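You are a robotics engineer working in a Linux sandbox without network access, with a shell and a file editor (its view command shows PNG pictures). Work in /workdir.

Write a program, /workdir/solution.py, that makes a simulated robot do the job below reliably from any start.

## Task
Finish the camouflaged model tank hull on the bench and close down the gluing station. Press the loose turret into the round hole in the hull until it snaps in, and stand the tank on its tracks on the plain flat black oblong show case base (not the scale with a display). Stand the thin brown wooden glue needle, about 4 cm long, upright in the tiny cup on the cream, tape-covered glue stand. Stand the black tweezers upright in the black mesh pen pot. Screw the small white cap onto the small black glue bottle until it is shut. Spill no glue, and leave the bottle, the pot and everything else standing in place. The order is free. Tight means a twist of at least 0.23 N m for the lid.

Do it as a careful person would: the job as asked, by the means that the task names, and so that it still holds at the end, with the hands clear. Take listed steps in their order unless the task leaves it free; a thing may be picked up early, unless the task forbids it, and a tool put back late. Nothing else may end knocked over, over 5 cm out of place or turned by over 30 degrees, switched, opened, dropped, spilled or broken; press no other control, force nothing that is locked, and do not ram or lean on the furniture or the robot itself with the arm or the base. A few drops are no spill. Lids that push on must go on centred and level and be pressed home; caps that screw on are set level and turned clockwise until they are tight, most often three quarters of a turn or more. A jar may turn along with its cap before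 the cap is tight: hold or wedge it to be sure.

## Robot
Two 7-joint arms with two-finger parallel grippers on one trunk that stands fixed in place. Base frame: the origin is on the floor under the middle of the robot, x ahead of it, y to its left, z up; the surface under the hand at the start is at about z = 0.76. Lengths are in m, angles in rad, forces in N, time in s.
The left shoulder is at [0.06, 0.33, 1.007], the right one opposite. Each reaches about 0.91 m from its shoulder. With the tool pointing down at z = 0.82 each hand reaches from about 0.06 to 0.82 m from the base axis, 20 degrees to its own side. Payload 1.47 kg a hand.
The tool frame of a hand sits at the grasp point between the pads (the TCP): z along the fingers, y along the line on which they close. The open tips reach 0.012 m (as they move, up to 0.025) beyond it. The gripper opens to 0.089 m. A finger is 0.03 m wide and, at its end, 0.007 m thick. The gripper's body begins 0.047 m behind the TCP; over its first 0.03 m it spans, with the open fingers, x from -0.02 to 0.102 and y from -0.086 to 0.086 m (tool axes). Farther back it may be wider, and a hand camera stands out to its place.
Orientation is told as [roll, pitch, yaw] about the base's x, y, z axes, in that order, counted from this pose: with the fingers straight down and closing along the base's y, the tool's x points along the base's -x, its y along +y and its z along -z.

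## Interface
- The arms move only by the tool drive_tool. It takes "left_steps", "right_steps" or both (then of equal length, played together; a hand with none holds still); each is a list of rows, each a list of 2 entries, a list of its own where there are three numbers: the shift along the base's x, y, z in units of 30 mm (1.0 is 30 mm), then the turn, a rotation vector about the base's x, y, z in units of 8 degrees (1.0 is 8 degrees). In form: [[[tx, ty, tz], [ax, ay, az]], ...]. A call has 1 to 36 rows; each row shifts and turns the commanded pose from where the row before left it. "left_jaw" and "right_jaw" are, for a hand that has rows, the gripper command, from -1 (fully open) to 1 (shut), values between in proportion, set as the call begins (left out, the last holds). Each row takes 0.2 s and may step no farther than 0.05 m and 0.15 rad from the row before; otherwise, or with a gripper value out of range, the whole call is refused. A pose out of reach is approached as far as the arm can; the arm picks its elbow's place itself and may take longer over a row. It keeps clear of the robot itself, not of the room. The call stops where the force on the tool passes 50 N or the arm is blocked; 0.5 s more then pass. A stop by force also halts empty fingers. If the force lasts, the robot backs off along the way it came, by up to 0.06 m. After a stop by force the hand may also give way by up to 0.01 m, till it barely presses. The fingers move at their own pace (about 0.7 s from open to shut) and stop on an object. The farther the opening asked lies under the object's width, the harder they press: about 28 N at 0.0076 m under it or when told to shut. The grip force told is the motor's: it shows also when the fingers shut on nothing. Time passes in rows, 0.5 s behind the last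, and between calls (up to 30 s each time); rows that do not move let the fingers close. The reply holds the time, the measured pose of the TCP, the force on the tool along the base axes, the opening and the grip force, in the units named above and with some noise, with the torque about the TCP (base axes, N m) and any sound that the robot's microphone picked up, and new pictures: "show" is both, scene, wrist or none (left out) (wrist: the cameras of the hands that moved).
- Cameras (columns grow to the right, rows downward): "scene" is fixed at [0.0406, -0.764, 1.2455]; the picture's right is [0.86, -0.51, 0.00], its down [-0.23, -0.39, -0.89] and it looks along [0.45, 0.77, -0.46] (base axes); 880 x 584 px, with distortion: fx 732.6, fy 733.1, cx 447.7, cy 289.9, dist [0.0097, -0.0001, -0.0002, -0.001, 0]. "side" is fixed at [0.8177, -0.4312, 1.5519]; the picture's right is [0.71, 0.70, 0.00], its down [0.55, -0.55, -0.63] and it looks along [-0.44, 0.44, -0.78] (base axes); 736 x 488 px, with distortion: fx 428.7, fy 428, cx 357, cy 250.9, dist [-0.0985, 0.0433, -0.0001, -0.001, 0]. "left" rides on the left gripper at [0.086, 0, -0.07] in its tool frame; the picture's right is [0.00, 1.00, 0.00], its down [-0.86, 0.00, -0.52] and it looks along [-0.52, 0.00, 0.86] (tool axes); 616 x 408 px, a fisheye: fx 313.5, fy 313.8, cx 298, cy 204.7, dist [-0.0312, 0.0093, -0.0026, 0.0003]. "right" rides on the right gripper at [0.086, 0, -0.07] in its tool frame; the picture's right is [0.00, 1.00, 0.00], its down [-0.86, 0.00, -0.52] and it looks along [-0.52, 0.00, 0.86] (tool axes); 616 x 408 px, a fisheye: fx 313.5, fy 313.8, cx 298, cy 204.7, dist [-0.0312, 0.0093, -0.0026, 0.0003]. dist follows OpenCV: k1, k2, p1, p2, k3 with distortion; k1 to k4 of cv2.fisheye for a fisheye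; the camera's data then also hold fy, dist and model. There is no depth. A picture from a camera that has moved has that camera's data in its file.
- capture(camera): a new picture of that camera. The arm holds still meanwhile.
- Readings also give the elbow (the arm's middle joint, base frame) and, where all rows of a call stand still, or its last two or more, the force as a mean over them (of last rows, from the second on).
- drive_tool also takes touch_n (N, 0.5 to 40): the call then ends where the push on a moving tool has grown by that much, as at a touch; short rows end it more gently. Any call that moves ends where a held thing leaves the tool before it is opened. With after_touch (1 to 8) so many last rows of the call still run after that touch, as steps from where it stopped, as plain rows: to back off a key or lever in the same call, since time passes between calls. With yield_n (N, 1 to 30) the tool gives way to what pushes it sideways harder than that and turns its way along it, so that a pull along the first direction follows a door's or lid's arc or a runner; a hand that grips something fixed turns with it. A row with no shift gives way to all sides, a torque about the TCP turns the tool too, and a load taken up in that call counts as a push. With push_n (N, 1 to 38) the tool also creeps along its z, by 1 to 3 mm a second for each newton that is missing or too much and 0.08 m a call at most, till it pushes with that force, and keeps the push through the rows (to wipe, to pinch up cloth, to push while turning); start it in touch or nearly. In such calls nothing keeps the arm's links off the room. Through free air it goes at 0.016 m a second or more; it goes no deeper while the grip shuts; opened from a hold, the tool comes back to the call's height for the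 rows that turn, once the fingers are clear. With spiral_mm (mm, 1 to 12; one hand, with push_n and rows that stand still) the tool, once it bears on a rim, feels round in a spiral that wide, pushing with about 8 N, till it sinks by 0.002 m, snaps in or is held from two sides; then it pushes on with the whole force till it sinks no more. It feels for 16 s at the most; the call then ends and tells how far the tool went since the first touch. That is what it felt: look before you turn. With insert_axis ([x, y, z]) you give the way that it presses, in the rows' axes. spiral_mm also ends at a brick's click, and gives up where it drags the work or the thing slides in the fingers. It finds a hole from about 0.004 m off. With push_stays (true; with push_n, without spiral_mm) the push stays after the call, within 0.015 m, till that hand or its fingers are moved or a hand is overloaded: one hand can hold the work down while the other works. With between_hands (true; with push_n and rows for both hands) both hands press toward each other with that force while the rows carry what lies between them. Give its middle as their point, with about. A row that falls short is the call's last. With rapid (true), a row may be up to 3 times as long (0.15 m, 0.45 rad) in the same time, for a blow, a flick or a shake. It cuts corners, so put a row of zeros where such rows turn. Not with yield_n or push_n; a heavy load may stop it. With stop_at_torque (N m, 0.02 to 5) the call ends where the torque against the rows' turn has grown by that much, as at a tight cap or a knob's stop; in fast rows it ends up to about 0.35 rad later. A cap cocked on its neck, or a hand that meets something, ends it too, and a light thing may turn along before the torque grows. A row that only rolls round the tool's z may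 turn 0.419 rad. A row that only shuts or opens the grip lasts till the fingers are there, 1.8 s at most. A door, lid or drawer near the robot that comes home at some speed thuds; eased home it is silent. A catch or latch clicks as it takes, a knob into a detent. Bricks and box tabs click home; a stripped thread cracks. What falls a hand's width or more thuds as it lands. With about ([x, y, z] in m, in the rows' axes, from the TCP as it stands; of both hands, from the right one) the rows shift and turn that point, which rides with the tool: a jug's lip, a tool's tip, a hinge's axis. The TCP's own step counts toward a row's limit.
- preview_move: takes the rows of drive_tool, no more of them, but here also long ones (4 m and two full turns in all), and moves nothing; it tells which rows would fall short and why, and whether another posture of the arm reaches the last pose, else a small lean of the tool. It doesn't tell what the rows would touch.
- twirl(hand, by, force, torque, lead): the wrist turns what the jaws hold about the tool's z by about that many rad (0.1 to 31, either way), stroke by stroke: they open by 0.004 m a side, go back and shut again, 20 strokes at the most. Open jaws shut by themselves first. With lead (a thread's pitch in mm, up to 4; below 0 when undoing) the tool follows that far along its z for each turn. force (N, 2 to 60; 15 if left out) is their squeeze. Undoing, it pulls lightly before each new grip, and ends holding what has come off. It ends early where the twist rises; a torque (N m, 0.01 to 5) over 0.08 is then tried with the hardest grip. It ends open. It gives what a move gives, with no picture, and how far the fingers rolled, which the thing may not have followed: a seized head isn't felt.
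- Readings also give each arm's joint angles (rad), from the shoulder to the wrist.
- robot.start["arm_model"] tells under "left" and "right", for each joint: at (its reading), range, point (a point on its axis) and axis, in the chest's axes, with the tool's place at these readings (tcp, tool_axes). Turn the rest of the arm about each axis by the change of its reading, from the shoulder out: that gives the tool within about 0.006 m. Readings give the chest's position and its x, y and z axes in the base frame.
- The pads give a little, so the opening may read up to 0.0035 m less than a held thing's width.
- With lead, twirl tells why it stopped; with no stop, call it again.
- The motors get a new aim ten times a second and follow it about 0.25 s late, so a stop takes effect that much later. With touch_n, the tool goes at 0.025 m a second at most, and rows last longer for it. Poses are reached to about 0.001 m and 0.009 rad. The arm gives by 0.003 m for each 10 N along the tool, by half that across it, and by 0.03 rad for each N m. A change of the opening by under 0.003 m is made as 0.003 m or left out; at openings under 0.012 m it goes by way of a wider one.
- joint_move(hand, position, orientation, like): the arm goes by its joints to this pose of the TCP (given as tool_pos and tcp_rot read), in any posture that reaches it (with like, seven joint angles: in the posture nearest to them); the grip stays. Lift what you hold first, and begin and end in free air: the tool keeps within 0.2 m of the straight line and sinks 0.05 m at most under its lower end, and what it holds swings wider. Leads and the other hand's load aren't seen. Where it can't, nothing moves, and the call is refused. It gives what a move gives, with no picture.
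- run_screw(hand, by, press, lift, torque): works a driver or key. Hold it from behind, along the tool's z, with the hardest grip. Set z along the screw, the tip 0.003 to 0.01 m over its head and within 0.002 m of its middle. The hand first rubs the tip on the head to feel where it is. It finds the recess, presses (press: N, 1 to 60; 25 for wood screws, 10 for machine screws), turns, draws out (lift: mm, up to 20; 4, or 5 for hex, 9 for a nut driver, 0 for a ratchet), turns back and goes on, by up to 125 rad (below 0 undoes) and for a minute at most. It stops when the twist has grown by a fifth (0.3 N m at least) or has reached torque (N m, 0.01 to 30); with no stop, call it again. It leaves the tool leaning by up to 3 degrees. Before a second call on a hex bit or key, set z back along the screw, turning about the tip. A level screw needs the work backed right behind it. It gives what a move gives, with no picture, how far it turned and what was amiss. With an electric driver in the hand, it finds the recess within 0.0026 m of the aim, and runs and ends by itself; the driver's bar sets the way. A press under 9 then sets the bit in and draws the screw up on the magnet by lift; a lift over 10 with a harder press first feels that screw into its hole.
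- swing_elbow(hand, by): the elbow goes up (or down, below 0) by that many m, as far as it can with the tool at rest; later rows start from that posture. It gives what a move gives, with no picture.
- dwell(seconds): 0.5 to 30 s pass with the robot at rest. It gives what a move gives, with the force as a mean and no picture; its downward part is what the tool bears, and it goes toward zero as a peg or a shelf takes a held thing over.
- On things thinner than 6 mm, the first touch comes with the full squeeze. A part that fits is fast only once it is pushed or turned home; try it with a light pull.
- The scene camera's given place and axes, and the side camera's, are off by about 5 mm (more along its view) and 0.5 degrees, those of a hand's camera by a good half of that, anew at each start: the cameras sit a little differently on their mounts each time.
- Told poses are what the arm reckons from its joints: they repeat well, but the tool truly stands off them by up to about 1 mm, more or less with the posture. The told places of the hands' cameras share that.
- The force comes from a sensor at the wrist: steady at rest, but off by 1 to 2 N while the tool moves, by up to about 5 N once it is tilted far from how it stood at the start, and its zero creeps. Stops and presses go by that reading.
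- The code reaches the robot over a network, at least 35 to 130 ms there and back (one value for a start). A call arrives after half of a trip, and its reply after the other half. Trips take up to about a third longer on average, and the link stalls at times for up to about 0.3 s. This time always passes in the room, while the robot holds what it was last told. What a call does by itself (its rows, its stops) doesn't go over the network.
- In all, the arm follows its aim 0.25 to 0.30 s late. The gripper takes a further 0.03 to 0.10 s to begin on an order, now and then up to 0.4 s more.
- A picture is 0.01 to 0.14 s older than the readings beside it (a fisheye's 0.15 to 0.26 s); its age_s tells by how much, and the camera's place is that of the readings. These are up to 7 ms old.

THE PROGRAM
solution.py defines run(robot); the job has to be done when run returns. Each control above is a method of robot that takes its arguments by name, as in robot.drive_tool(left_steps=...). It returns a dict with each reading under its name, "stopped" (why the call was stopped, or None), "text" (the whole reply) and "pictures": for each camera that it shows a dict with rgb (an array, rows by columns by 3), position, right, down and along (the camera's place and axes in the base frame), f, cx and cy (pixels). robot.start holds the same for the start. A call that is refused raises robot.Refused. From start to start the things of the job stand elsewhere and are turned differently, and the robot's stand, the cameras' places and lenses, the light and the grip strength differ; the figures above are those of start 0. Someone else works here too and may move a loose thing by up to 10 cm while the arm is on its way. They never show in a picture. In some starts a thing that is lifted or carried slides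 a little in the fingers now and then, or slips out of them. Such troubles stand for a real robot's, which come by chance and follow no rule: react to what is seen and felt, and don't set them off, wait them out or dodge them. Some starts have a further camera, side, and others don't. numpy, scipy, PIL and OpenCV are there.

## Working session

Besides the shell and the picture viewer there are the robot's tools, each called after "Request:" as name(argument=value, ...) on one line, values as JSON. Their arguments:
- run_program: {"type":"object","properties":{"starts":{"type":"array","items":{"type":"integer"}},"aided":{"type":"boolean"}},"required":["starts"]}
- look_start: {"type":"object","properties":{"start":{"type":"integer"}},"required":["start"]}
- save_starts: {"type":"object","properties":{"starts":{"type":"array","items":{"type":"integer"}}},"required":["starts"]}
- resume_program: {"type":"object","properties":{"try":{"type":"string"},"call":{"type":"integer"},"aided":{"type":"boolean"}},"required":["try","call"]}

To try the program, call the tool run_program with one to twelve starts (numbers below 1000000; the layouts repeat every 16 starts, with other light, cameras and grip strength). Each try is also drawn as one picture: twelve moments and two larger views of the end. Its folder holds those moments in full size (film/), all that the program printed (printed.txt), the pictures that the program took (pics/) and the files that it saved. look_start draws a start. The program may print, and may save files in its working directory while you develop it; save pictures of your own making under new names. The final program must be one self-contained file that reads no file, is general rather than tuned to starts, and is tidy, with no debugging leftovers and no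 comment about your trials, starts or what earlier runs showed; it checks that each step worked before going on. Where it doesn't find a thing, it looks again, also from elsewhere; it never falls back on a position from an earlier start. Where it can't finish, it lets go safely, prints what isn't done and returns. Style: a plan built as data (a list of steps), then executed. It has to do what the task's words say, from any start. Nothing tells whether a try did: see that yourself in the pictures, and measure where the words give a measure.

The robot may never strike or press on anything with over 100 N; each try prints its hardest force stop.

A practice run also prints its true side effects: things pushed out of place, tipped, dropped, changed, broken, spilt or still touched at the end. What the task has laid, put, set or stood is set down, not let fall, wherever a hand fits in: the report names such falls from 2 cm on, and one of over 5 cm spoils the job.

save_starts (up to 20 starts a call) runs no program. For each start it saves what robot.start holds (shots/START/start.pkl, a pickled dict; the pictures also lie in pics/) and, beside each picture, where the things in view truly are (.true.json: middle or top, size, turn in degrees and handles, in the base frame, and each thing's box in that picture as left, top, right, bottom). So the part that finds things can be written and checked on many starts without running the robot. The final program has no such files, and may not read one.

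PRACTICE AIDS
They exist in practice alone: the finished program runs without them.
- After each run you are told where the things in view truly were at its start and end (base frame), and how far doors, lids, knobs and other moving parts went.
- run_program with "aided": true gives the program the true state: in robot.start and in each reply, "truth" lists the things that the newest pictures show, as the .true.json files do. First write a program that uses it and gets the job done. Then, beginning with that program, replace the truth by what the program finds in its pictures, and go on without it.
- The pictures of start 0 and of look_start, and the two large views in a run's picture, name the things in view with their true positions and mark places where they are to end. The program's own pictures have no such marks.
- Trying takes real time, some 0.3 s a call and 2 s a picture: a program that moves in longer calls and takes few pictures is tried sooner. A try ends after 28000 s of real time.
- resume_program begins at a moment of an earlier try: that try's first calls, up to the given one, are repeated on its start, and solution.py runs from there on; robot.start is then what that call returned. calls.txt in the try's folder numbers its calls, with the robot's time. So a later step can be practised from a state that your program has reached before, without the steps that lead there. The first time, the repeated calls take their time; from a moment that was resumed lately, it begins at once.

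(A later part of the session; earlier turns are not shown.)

View /workdir/view/a.png

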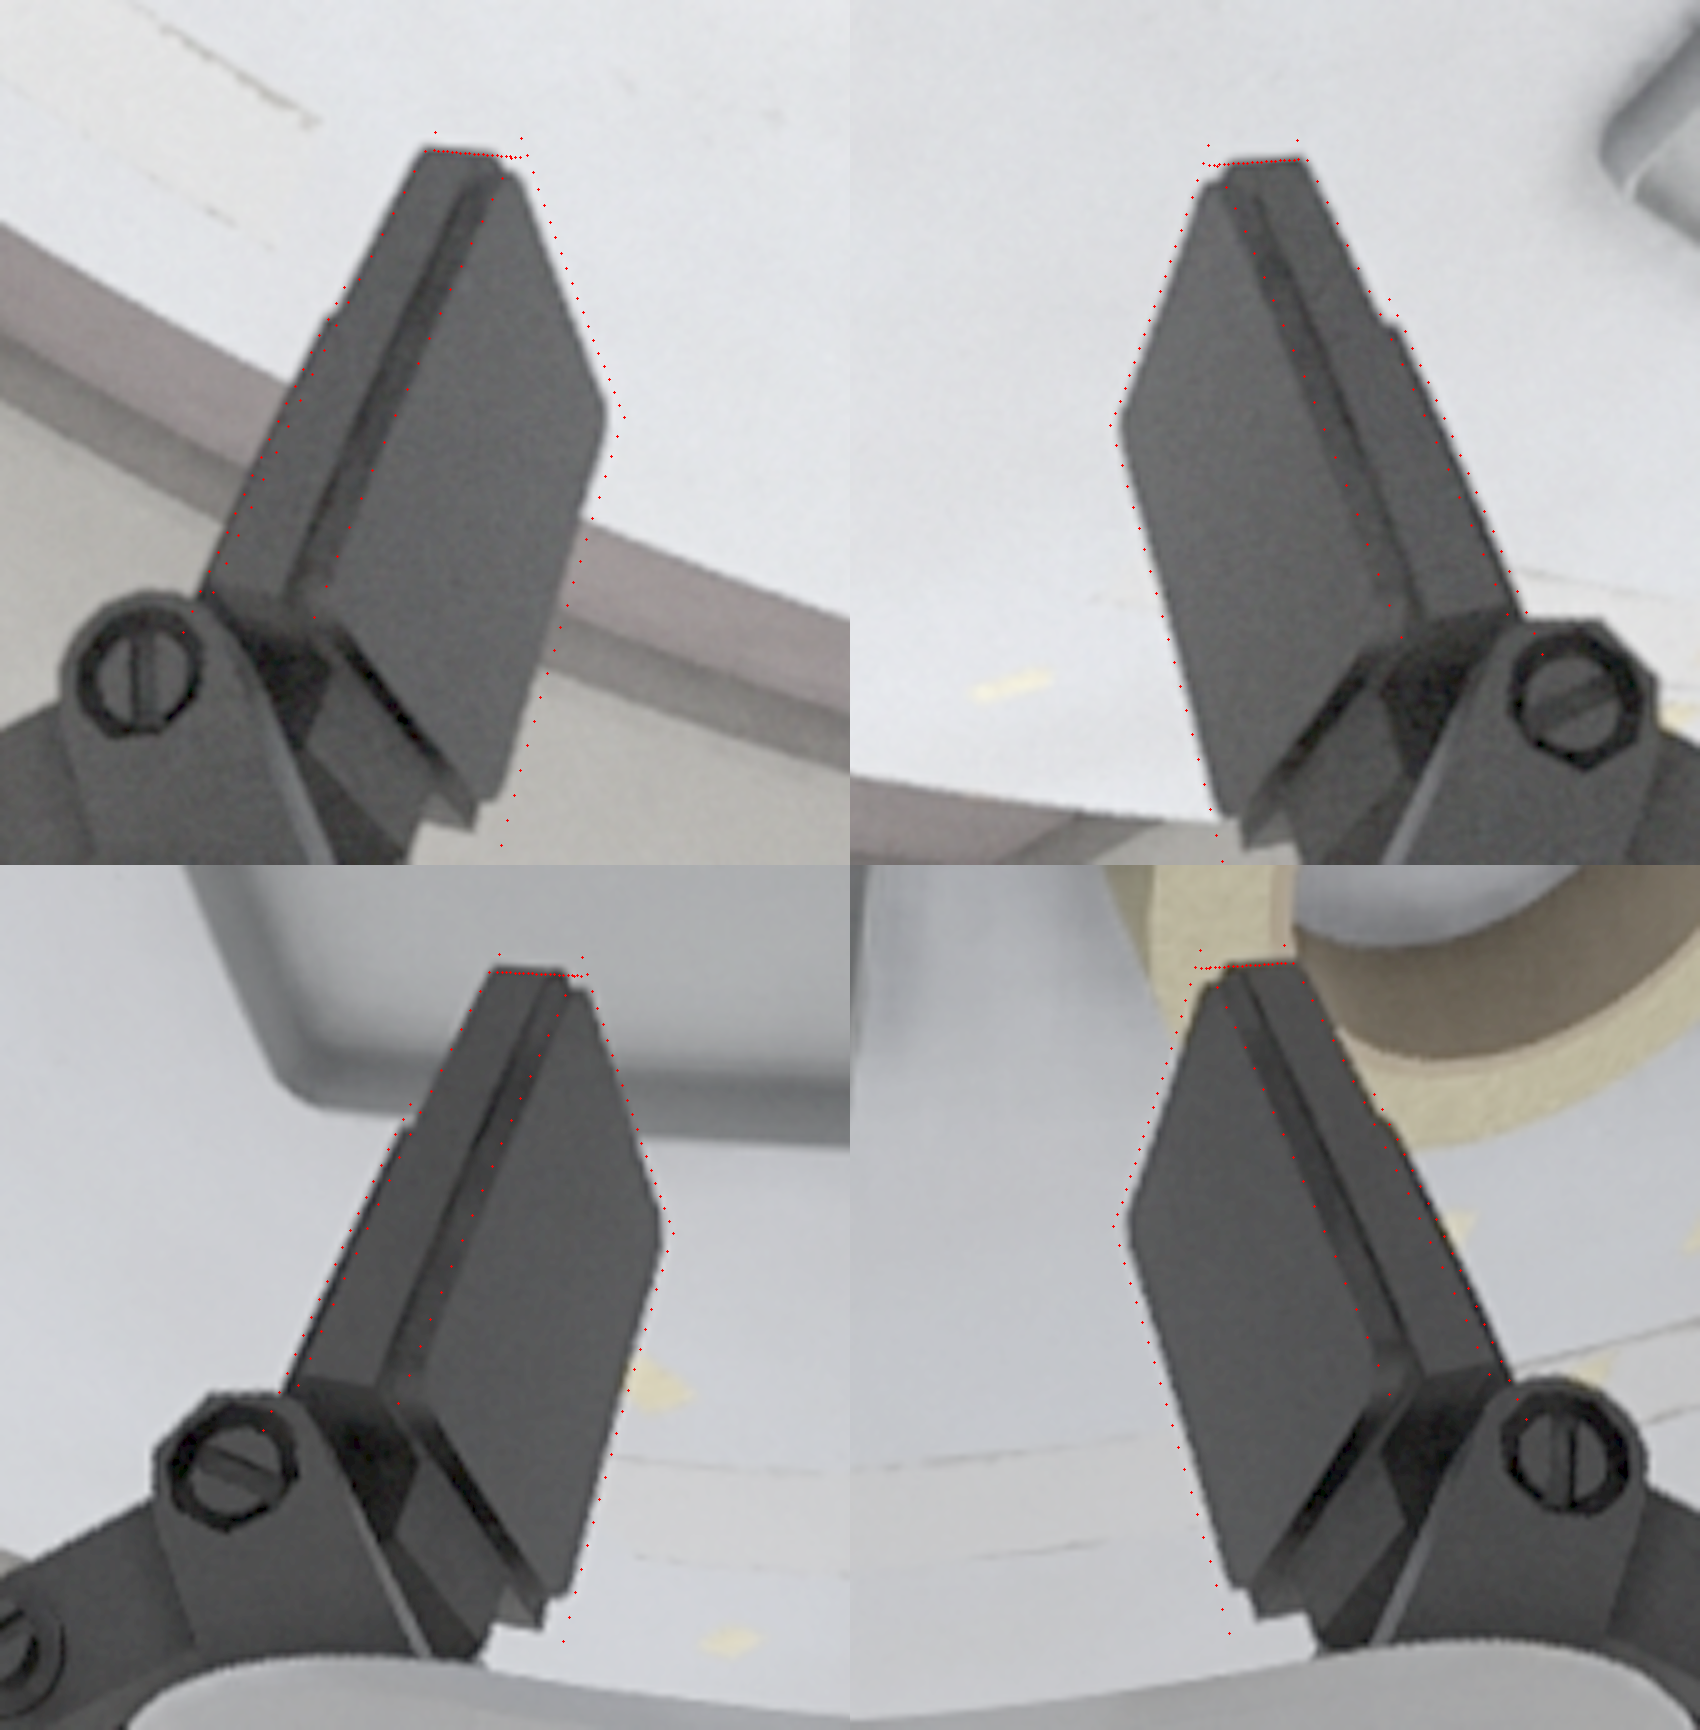

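```bash
cd /workdir; ls; ls dev tools view runs; cat dev/base.py; cat dev/kin.py
```

```text
dev
pics
runs
shots
solution.py
start0
tools
view
dev:
base.py
cam.py
e1.py
e2.py
e3.py
e4.py
e5.py
kin.py

runs:
002_start0
003_start0
005_start0
006_start0
007_start0
008_start0

tools:
ba.py
fk0.py
grip.py
mont.py
summ.py

view:
a.png
b.png
c.png
calL.npy
calR.npy
import math, pickle, time
import numpy as np, cv2
from scipy.spatial.transform import Rotation as Rot
R0=np.diag([-1.,1.,-1.])
def rpy2R(r): return Rot.from_euler('xyz',r).as_matrix()@R0
def R2rpy(R): return Rot.from_matrix(R@R0).as_euler('xyz')
def ori(yaw=0,tilt=0,roll=0):
    # degrees; tilt>0: camera side up
    return Rot.from_euler('xyz',[roll,tilt,yaw],degrees=True).as_matrix()@R0
class B:
    def __init__(s,robot):
        s.r=robot; s.last=dict(robot.start); s.n=0; s.log=[]
    def up(s,rep,tag=''):
        s.last.update(rep); return rep
    def pose(s,h): return np.array(s.last[h+'_tool_pos']),rpy2R(s.last[h+'_tcp_rot'])
    def rows(s,h,p,R,step=0.04,turn=0.14,minrows=1):
        p0,Ra=s.pose(h)
        d=np.array(p)-p0; w=Rot.from_matrix(R@Ra.T).as_rotvec()
        n=max(minrows,math.ceil(np.linalg.norm(d)/step),math.ceil(np.linalg.norm(w)/turn))
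        return [[list(map(float,d/n/0.03)),list(map(float,w/n/math.radians(8)))] for _ in range(n)]
    def move(s,h,p,R=None,jaw=None,step=0.04,turn=0.14,**kw):
        if R is None: R=s.pose(h)[1]
        rows=s.rows(h,p,R,step,turn)
        while rows:
            a={h+'_steps':rows[:36]}; rows=rows[36:]
            if jaw is not None: a[h+'_jaw']=jaw
            rep=s.up(s.r.drive_tool(**a,**kw))
            if rep['stopped']: print('STOP',rep['stopped']); break
        pp,RR=s.pose(h)
        print('move',h,np.round(p,4),'err',np.round((pp-p)*1000,1),np.round(np.degrees(Rot.from_matrix(RR@R.T).as_rotvec()),2),'q',s.last[h+'_joint angles'],'t',s.last['time_s'])
        return rep
    def still(s,h,n=1,jaw=None,**kw):
        a={h+'_steps':[[[0,0,0],[0,0,0]]]*n}
        if jaw is not None: a[h+'_jaw']=jaw
        return s.up(s.r.drive_tool(**a,**kw))
    def shot(s,cam,tag):
        rep=s.up(s.r.capture(camera=cam))
        pic=rep['pictures'][cam]
        d=dict(pic); d['state']={k:v for k,v in s.last.items() if k not in('pictures','text')}
        pickle.dump(d,open(f'{s.n:03d}_{tag}.pkl','wb')); s.n+=1
        return rep
def about(axis,a):
    a=np.asarray(a,float); c,s=np.cos(a),np.sin(a); M=np.zeros(a.shape+(3,3))
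    i,j=(axis+1)%3,(axis+2)%3
    M[...,axis,axis]=1; M[...,i,i]=c; M[...,j,j]=c; M[...,i,j]=-s; M[...,j,i]=s
    return M
class Kin:
    UP=np.array([0.0525,0,0.293]); FORE=np.array([-0.0775,0,0.3425]); HAND=np.array([-0.076,0,0.2468]); FLIP=np.diag([-1.,-1,1])
    def __init__(s,model,chest):
        s.S=np.array(model['point'][0])+chest; s.lim=np.array(model['range'])
        k=np.sign(model['axis'][0][2]); s.sign=np.array([k,1,k,1,k,1,k])
    def fk(s,q):
        q=np.asarray(q)*s.sign
        R3=about(2,q[...,0])@about(1,q[...,1])@about(2,q[...,2]); R4=R3@about(1,q[...,3])
        R6=R4@about(2,q[...,4])@about(1,q[...,5])
        E=s.S+R3@s.UP; W=E+R4@s.FORE
        return W+R6@s.HAND, R6@about(2,q[...,6])@s.FLIP, E, W, R4
    def ik(s,p,R,n=180):
        q7=np.linspace(*s.lim[6],n)
        R6=R@s.FLIP@about(2,-q7); D=p-R6@s.HAND-s.S; d=np.linalg.norm(D,axis=1); u=D/d[:,None]
        a,b=np.linalg.norm(s.UP),np.linalg.norm(s.FORE)
        with np.errstate(invalid='ignore',divide='ignore'):
            q4=np.arccos((d*d-a*a-b*b)/(2*a*b))+math.atan2(s.UP[0],s.UP[2])-math.atan2(s.FORE[0],s.FORE[2])
            Ry=about(1,q4); u3=(s.UP+Ry@s.FORE)/d[:,None]; v3=np.cross([0,1,0],u3); a5=Ry[:,:,2]
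            y6=R6[:,:,1]; uy=(u*y6).sum(1); e1=y6-uy[:,None]*u; m=np.linalg.norm(e1,axis=1); e1/=m[:,None]
            c=-(a5*u3).sum(1)*uy/((a5*v3).sum(1)*m); out=[]
            for side in (1,-1):
                v=c[:,None]*e1+side*np.sqrt(1-c*c)[:,None]*np.cross(u,e1)
                R3=np.stack([u,v,np.cross(u,v)],2)@np.stack([u3,v3,np.cross(u3,v3)],1)
                M=(R3@Ry).transpose(0,2,1)@R6
                q5=np.arctan2(-M[:,0,1],M[:,1,1]); q6=np.arctan2(-M[:,2,0],M[:,2,2])
                for k in (1,-1):
                    out.append(np.c_[np.arctan2(k*R3[:,1,2],k*R3[:,0,2]),k*np.arccos(np.clip(R3[:,2,2],-1,1)),np.arctan2(k*R3[:,2,1],-k*R3[:,2,0]),q4,q5,q6,q7])
            Q=np.vstack(out)*s.sign
            return Q[np.all((Q>s.lim[:,0])&(Q<s.lim[:,1]),1)]
    def margin(s,Q): return np.minimum(Q-s.lim[:,0],s.lim[:,1]-Q)
    def best(s,p,R,near=None):
        Q=s.ik(np.array(p,float),R)
        if not len(Q): return None
        _,_,E,W,_=s.fk(Q)
        cost=-3*E[:,2]+4*(np.clip(0.4-s.margin(Q),0,1)**2).sum(1)+0.05*Q[:,2]**2+0.02*Q[:,4]**2+np.clip(0.4-abs(Q[:,5]),0,1)
        if near is not None: cost+=0.02*((Q-near)**2).sum(1)
        return Q[np.argmin(cost)]
def jmove(b,h,p,R):
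    k=Kin(b.r.start['arm_model'][h],np.array([0,0,1.007]))
    q=k.best(p,R,np.array(b.last[h+'_joint angles']))
    try:
        rep=b.up(b.r.joint_move(hand=h,position=list(map(float,p)),orientation=list(map(float,R2rpy(R))),like=list(map(float,q))))
    except b.r.Refused as e:
        print('REFUSED',e,np.round(q,2)); return False
    pp,RR=b.pose(h)
    print('jmove',h,np.round(p,4),'err',np.round((pp-p)*1000,1),np.round(np.degrees(Rot.from_matrix(RR@R.T).as_rotvec()),2),'q',b.last[h+'_joint angles'],'like',np.round(q,2),'t',b.last['time_s'],rep['stopped'])
    return True
def jaw(w): return float(np.clip(1-2*w/0.0888,-1,1))
def truth(b,name,key='centre'):
    for t in b.last['truth']:
        if t['name']==name and key in t: return t
def tell(b,h,tag,rep):
    print(tag,'|',rep['stopped'],'|',rep[h+'_tool_pos'],rep[h+'_tcp_rot'],'F',rep[h+'_wrist_force'],rep.get(h+'_mean force'),'M',rep[h+'_moment'],'gap',rep[h+'_finger_gap'],rep[h+'_gripper_force'],'t',rep['time_s'],{k:v for k,v in rep.items() if not k.startswith(('left','right','chest')) and k not in('stopped','time_s','text','pictures','truth')})
Z=[0,0,0]
```

```bash
cd /workdir; cat dev/cam.py; cat tools/mont.py; cat tools/summ.py; cat tools/ba.py; cat dev/e5.py
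```

```text
import numpy as np, cv2, pickle
from scipy.spatial.transform import Rotation as Rot
R0=np.diag([-1.,1.,-1.])
def rpy2R(r): return Rot.from_euler('xyz',r).as_matrix()@R0
class Cam:
    def __init__(s,pic,delta=None):
        s.pic=pic; s.rgb=pic['rgb']
        R=np.stack([pic['right'],pic['down'],pic['along']],1); U,_,Vt=np.linalg.svd(R); s.R=U@Vt
        s.p=np.array(pic['position'],float)
        if delta is not None:
            s.p=s.p+s.R@delta[:3]; s.R=s.R@Rot.from_rotvec(delta[3:6]).as_matrix()
        s.f=np.array([pic['f'],pic.get('fy',pic['f'])]); s.c=np.array([pic['cx'],pic['cy']]); s.k=np.array(pic['dist']); s.fish=pic['model']=='fisheye'
    def proj(s,P):
        Q=(np.asarray(P)-s.p)@s.R
        return s.projc(Q)
    def projc(s,Q):
        if s.fish:
            r=np.hypot(Q[...,0],Q[...,1]); th=np.arctan2(r,Q[...,2]); t2=th*th
            d=th*(1+t2*(s.k[0]+t2*(s.k[1]+t2*(s.k[2]+t2*s.k[3]))))
            return Q[...,:2]*(d/np.maximum(r,1e-12))[...,None]*s.f+s.c
        x=Q[...,0]/Q[...,2]; y=Q[...,1]/Q[...,2]; r2=x*x+y*y; k1,k2,p1,p2,k3=s.k
        g=1+r2*(k1+r2*(k2+r2*k3))
        return np.stack([x*g+2*p1*x*y+p2*(r2+2*x*x),y*g+p1*(r2+2*y*y)+2*p2*x*y],-1)*s.f+s.c
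    def rayc(s,uv):
        m=(np.asarray(uv,float)-s.c)/s.f
        if s.fish:
            d=np.hypot(m[...,0],m[...,1]); th=d.copy()
            for _ in range(8):
                t2=th*th; th=d/(1+t2*(s.k[0]+t2*(s.k[1]+t2*(s.k[2]+t2*s.k[3]))))
            return np.concatenate([m*(np.sin(th)/np.maximum(d,1e-12))[...,None],np.cos(th)[...,None]],-1)
        K=np.array([[s.f[0],0,s.c[0]],[0,s.f[1],s.c[1]],[0,0,1]])
        u=cv2.undistortPoints(np.asarray(uv,float).reshape(-1,1,2),K,s.k).reshape(np.shape(uv))
        v=np.concatenate([u,np.ones(u.shape[:-1]+(1,))],-1); return v/np.linalg.norm(v,axis=-1,keepdims=True)
    def ray(s,uv): return s.rayc(uv)@s.R.T
    def hit(s,uv,z):
        d=s.ray(uv); return s.p+d*((z-s.p[2])/d[...,2])[...,None]
    def plane(s,o,ax,ay,nx,ny):
        g=np.array(o)+np.arange(nx)[None,:,None]*np.array(ax)+np.arange(ny)[:,None,None]*np.array(ay)
        uv=s.proj(g).astype(np.float32)
        return cv2.remap(s.rgb,uv[...,0],uv[...,1],cv2.INTER_CUBIC),uv
    def ortho(s,c,half,res,z):
        n=int(2*half/res)+1
        return s.plane([c[0]-half,c[1]-half,z],[0,res,0],[res,0,0],n,n)
def load(f): return pickle.load(open(f,'rb'))
def save(f,rgb): cv2.imwrite(f,np.ascontiguousarray(rgb[...,::-1]) if rgb.ndim==3 else rgb)
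def grid(c,o,ax,ay,xr,yr,res,st=0.005,gamma=0.8):
    ax=np.array(ax,float); ay=np.array(ay,float)
    nx=int(round((xr[1]-xr[0])/res)); ny=int(round((yr[1]-yr[0])/res))
    im,_=c.plane(np.array(o)+ax*xr[0]+ay*yr[0],ax*res,ay*res,nx,ny)
    im=(255*(im/255.)**gamma).astype(np.uint8)
    for z in np.arange(np.ceil(xr[0]/st-1e-6)*st,xr[1],st):
        u=int(round((z-xr[0])/res)); im[::6,min(u,nx-1)]=(255,0,0); cv2.putText(im,f'{z*1000:.0f}',(u,12),0,0.35,(255,255,0))
    for x in np.arange(np.ceil(yr[0]/st-1e-6)*st,yr[1],st):
        v=int(round((x-yr[0])/res)); im[min(v,ny-1),::6]=(255,0,0); cv2.putText(im,f'{x*1000:.0f}',(0,v),0,0.35,(255,255,0))
    return im
def dirs(deg):
    a=np.radians(deg); return np.array([np.cos(a),np.sin(a),0]),np.array([np.sin(a),-np.cos(a),0])
import sys,cv2,numpy as np
def mont(files,cols,out,w=None):
    ims=[cv2.imread(f) if isinstance(f,str) else f for f in files]
    if w is None: w=ims[0].shape[1]
    ims=[cv2.resize(i,(w,int(i.shape[0]*w/i.shape[1])),interpolation=cv2.INTER_AREA if i.shape[1]>w else cv2.INTER_CUBIC) for i in ims]
    h=max(i.shape[0] for i in ims)
    ims=[cv2.copyMakeBorder(i,0,h-i.shape[0],0,0,cv2.BORDER_CONSTANT) for i in ims]
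    while len(ims)%cols: ims.append(np.zeros_like(ims[0]))
    cv2.imwrite(out,np.vstack([np.hstack(ims[i:i+cols]) for i in range(0,len(ims),cols)]))
if __name__=='__main__':
    mont(sys.argv[4:],int(sys.argv[2]),sys.argv[1],int(sys.argv[3]) or None)
import json,glob,pickle,sys
import numpy as np
for s in map(int,sys.argv[1:]):
    d=pickle.load(open(f'shots/{s}/start.pkl','rb'))
    T={}
    for f in glob.glob(f'shots/{s}/pics/*.true.json'):
        for t in json.load(open(f))['things']: T[t['name']]=t
    print('---',s,list(d['pictures']), 'L',d['left_tool_pos'],'R',d['right_tool_pos'], 'scene',d['pictures']['scene']['position'], d['pictures']['scene']['rgb'].shape, d['pictures']['left']['rgb'].shape, d['pictures']['left']['f'], d['pictures']['left']['model'])
    for n in ['model tank hull','show case','glue needle','glue cup','black tweezers','pen pot','lens glue bottle','lid','grey turret tray']:
        t=T.get(n)
        if t: print('   ',n,t.get('centre',t.get('top')),t['size'],t['yaw'],t.get('tilt'),t.get('foot_top_z'))
        else: print('   ',n,'missing')
    print('    others',[k for k in T if k not in ['model tank hull','show case','glue needle','glue cup','black tweezers','pen pot','lens glue bottle','lid','grey turret tray']])
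import sys,glob; sys.path.insert(0,'dev')
from cam import *
from scipy.optimize import least_squares
def feats(c):
    half,res=0.25,0.0007; C=[0.35,0.0]
    im,uv=c.ortho(C,half,res,0.76)
    m=((uv[...,0]>30)&(uv[...,0]<585)&(uv[...,1]>5)&(uv[...,1]<250)|((uv[...,0]>205)&(uv[...,0]<395)&(uv[...,1]>5)&(uv[...,1]<380))).astype(np.uint8)
    g=cv2.cvtColor(im,cv2.COLOR_RGB2GRAY)
    k,d=cv2.SIFT_create(contrastThreshold=0.015).detectAndCompute(g,cv2.erode(m,np.ones((9,9))))
    xy=np.array([p.pt for p in k])-0.25; P=np.c_[C[0]-half+xy[:,1]*res,C[1]-half+xy[:,0]*res,np.full(len(xy),0.76)]
    return P,c.proj(P),d
def calib(files):
    pics=[load(f) for f in files]; cams=[Cam(p) for p in pics]; F=[feats(c) for c in cams]
    M=[]
    for i in range(len(F)):
        for j in range(i):
            if np.linalg.norm(cams[i].p-cams[j].p)<0.03: continue
            for a,b in cv2.BFMatcher().knnMatch(F[i][2],F[j][2],k=2):
                if a.distance<0.75*b.distance and np.linalg.norm(F[i][0][a.queryIdx]-F[j][0][a.trainIdx])<0.02:
                    M.append((i,j,*F[i][1][a.queryIdx],*F[j][1][a.trainIdx]))
    M=np.array(M); I=M[:,0].astype(int); J=M[:,1].astype(int); print(len(M),'matches')
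    ra=cams[0].rayc(M[:,2:4]); rb=cams[0].rayc(M[:,4:6]); n=len(cams)
    def res(x,free):
        cs=[Cam(p,x[:6]) for p in pics]; R=np.array([c.R for c in cs]); P=np.array([c.p for c in cs])
        if free: 
            e=x[7:].reshape(n,6); P=P+e[:,:3]; R=Rot.from_rotvec(e[:,3:]).as_matrix()@R
        d=np.einsum('nij,nj->ni',R[I],ra); X=P[I]+d*((x[6]-P[I][:,2])/d[:,2])[:,None]
        r=(cams[0].projc(np.einsum('nji,nj->ni',R[J],X-P[J]))-M[:,4:6])/0.5
        q=(r*r).sum(1,keepdims=True); r=(r*np.sqrt(np.log1p(q)/q)).ravel()
        if free: r=np.r_[r,(e/[.0004,.0004,.0004,.001,.001,.001]).ravel()*2]
        return r
    x=least_squares(res,np.r_[np.zeros(6),0.76],args=(0,),x_scale=1e-3).x
    print('mount mm',np.round(x[:3]*1e3,2),'deg',np.round(np.degrees(x[3:6]),3),'z',x[6],'med',np.median(abs(res(x,0))))
    y=least_squares(res,np.r_[x,np.zeros(6*n)],args=(1,),x_scale=1e-3).x
    print('mount mm',np.round(y[:3]*1e3,2),'deg',np.round(np.degrees(y[3:6]),3),'z',y[6],'med',np.median(abs(res(y,1))))
    e=y[7:].reshape(n,6); np.set_printoptions(suppress=True); print(np.round(np.c_[e[:,:3]*1e3,np.degrees(e[:,3:])],2))
    return y[:7]
if __name__=='__main__':
    for t in 'LR':
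        x=calib(sorted(glob.glob(f'{sys.argv[1]}/*cal{t}.pkl'))); np.save(f'view/cal{t}.npy',x)
def run(robot):
    b=B(robot); h='right'
    def tr():
        b.shot(h,'turn'); l=truth(b,'lid'); o=truth(b,'lens glue bottle'); print('    ',l['centre'],l['yaw'],l['tilt'],l['foot_top_z'],o['centre'],o['yaw'],o['tilt'])
    for i in range(5):
        rep=b.up(robot.drive_tool(right_steps=[[Z,[0,0,-1]]]*6,push_n=25,stop_at_torque=0.3)); tell(b,h,f'turn{i}',rep); tr()
    for i in range(10):
        rep=b.up(robot.drive_tool(right_steps=[[Z,[0,0,-0.3]]]*4,push_n=32,stop_at_torque=0.35)); tell(b,h,f'turn{i}',rep); tr()
        if rep['stopped']: break
```

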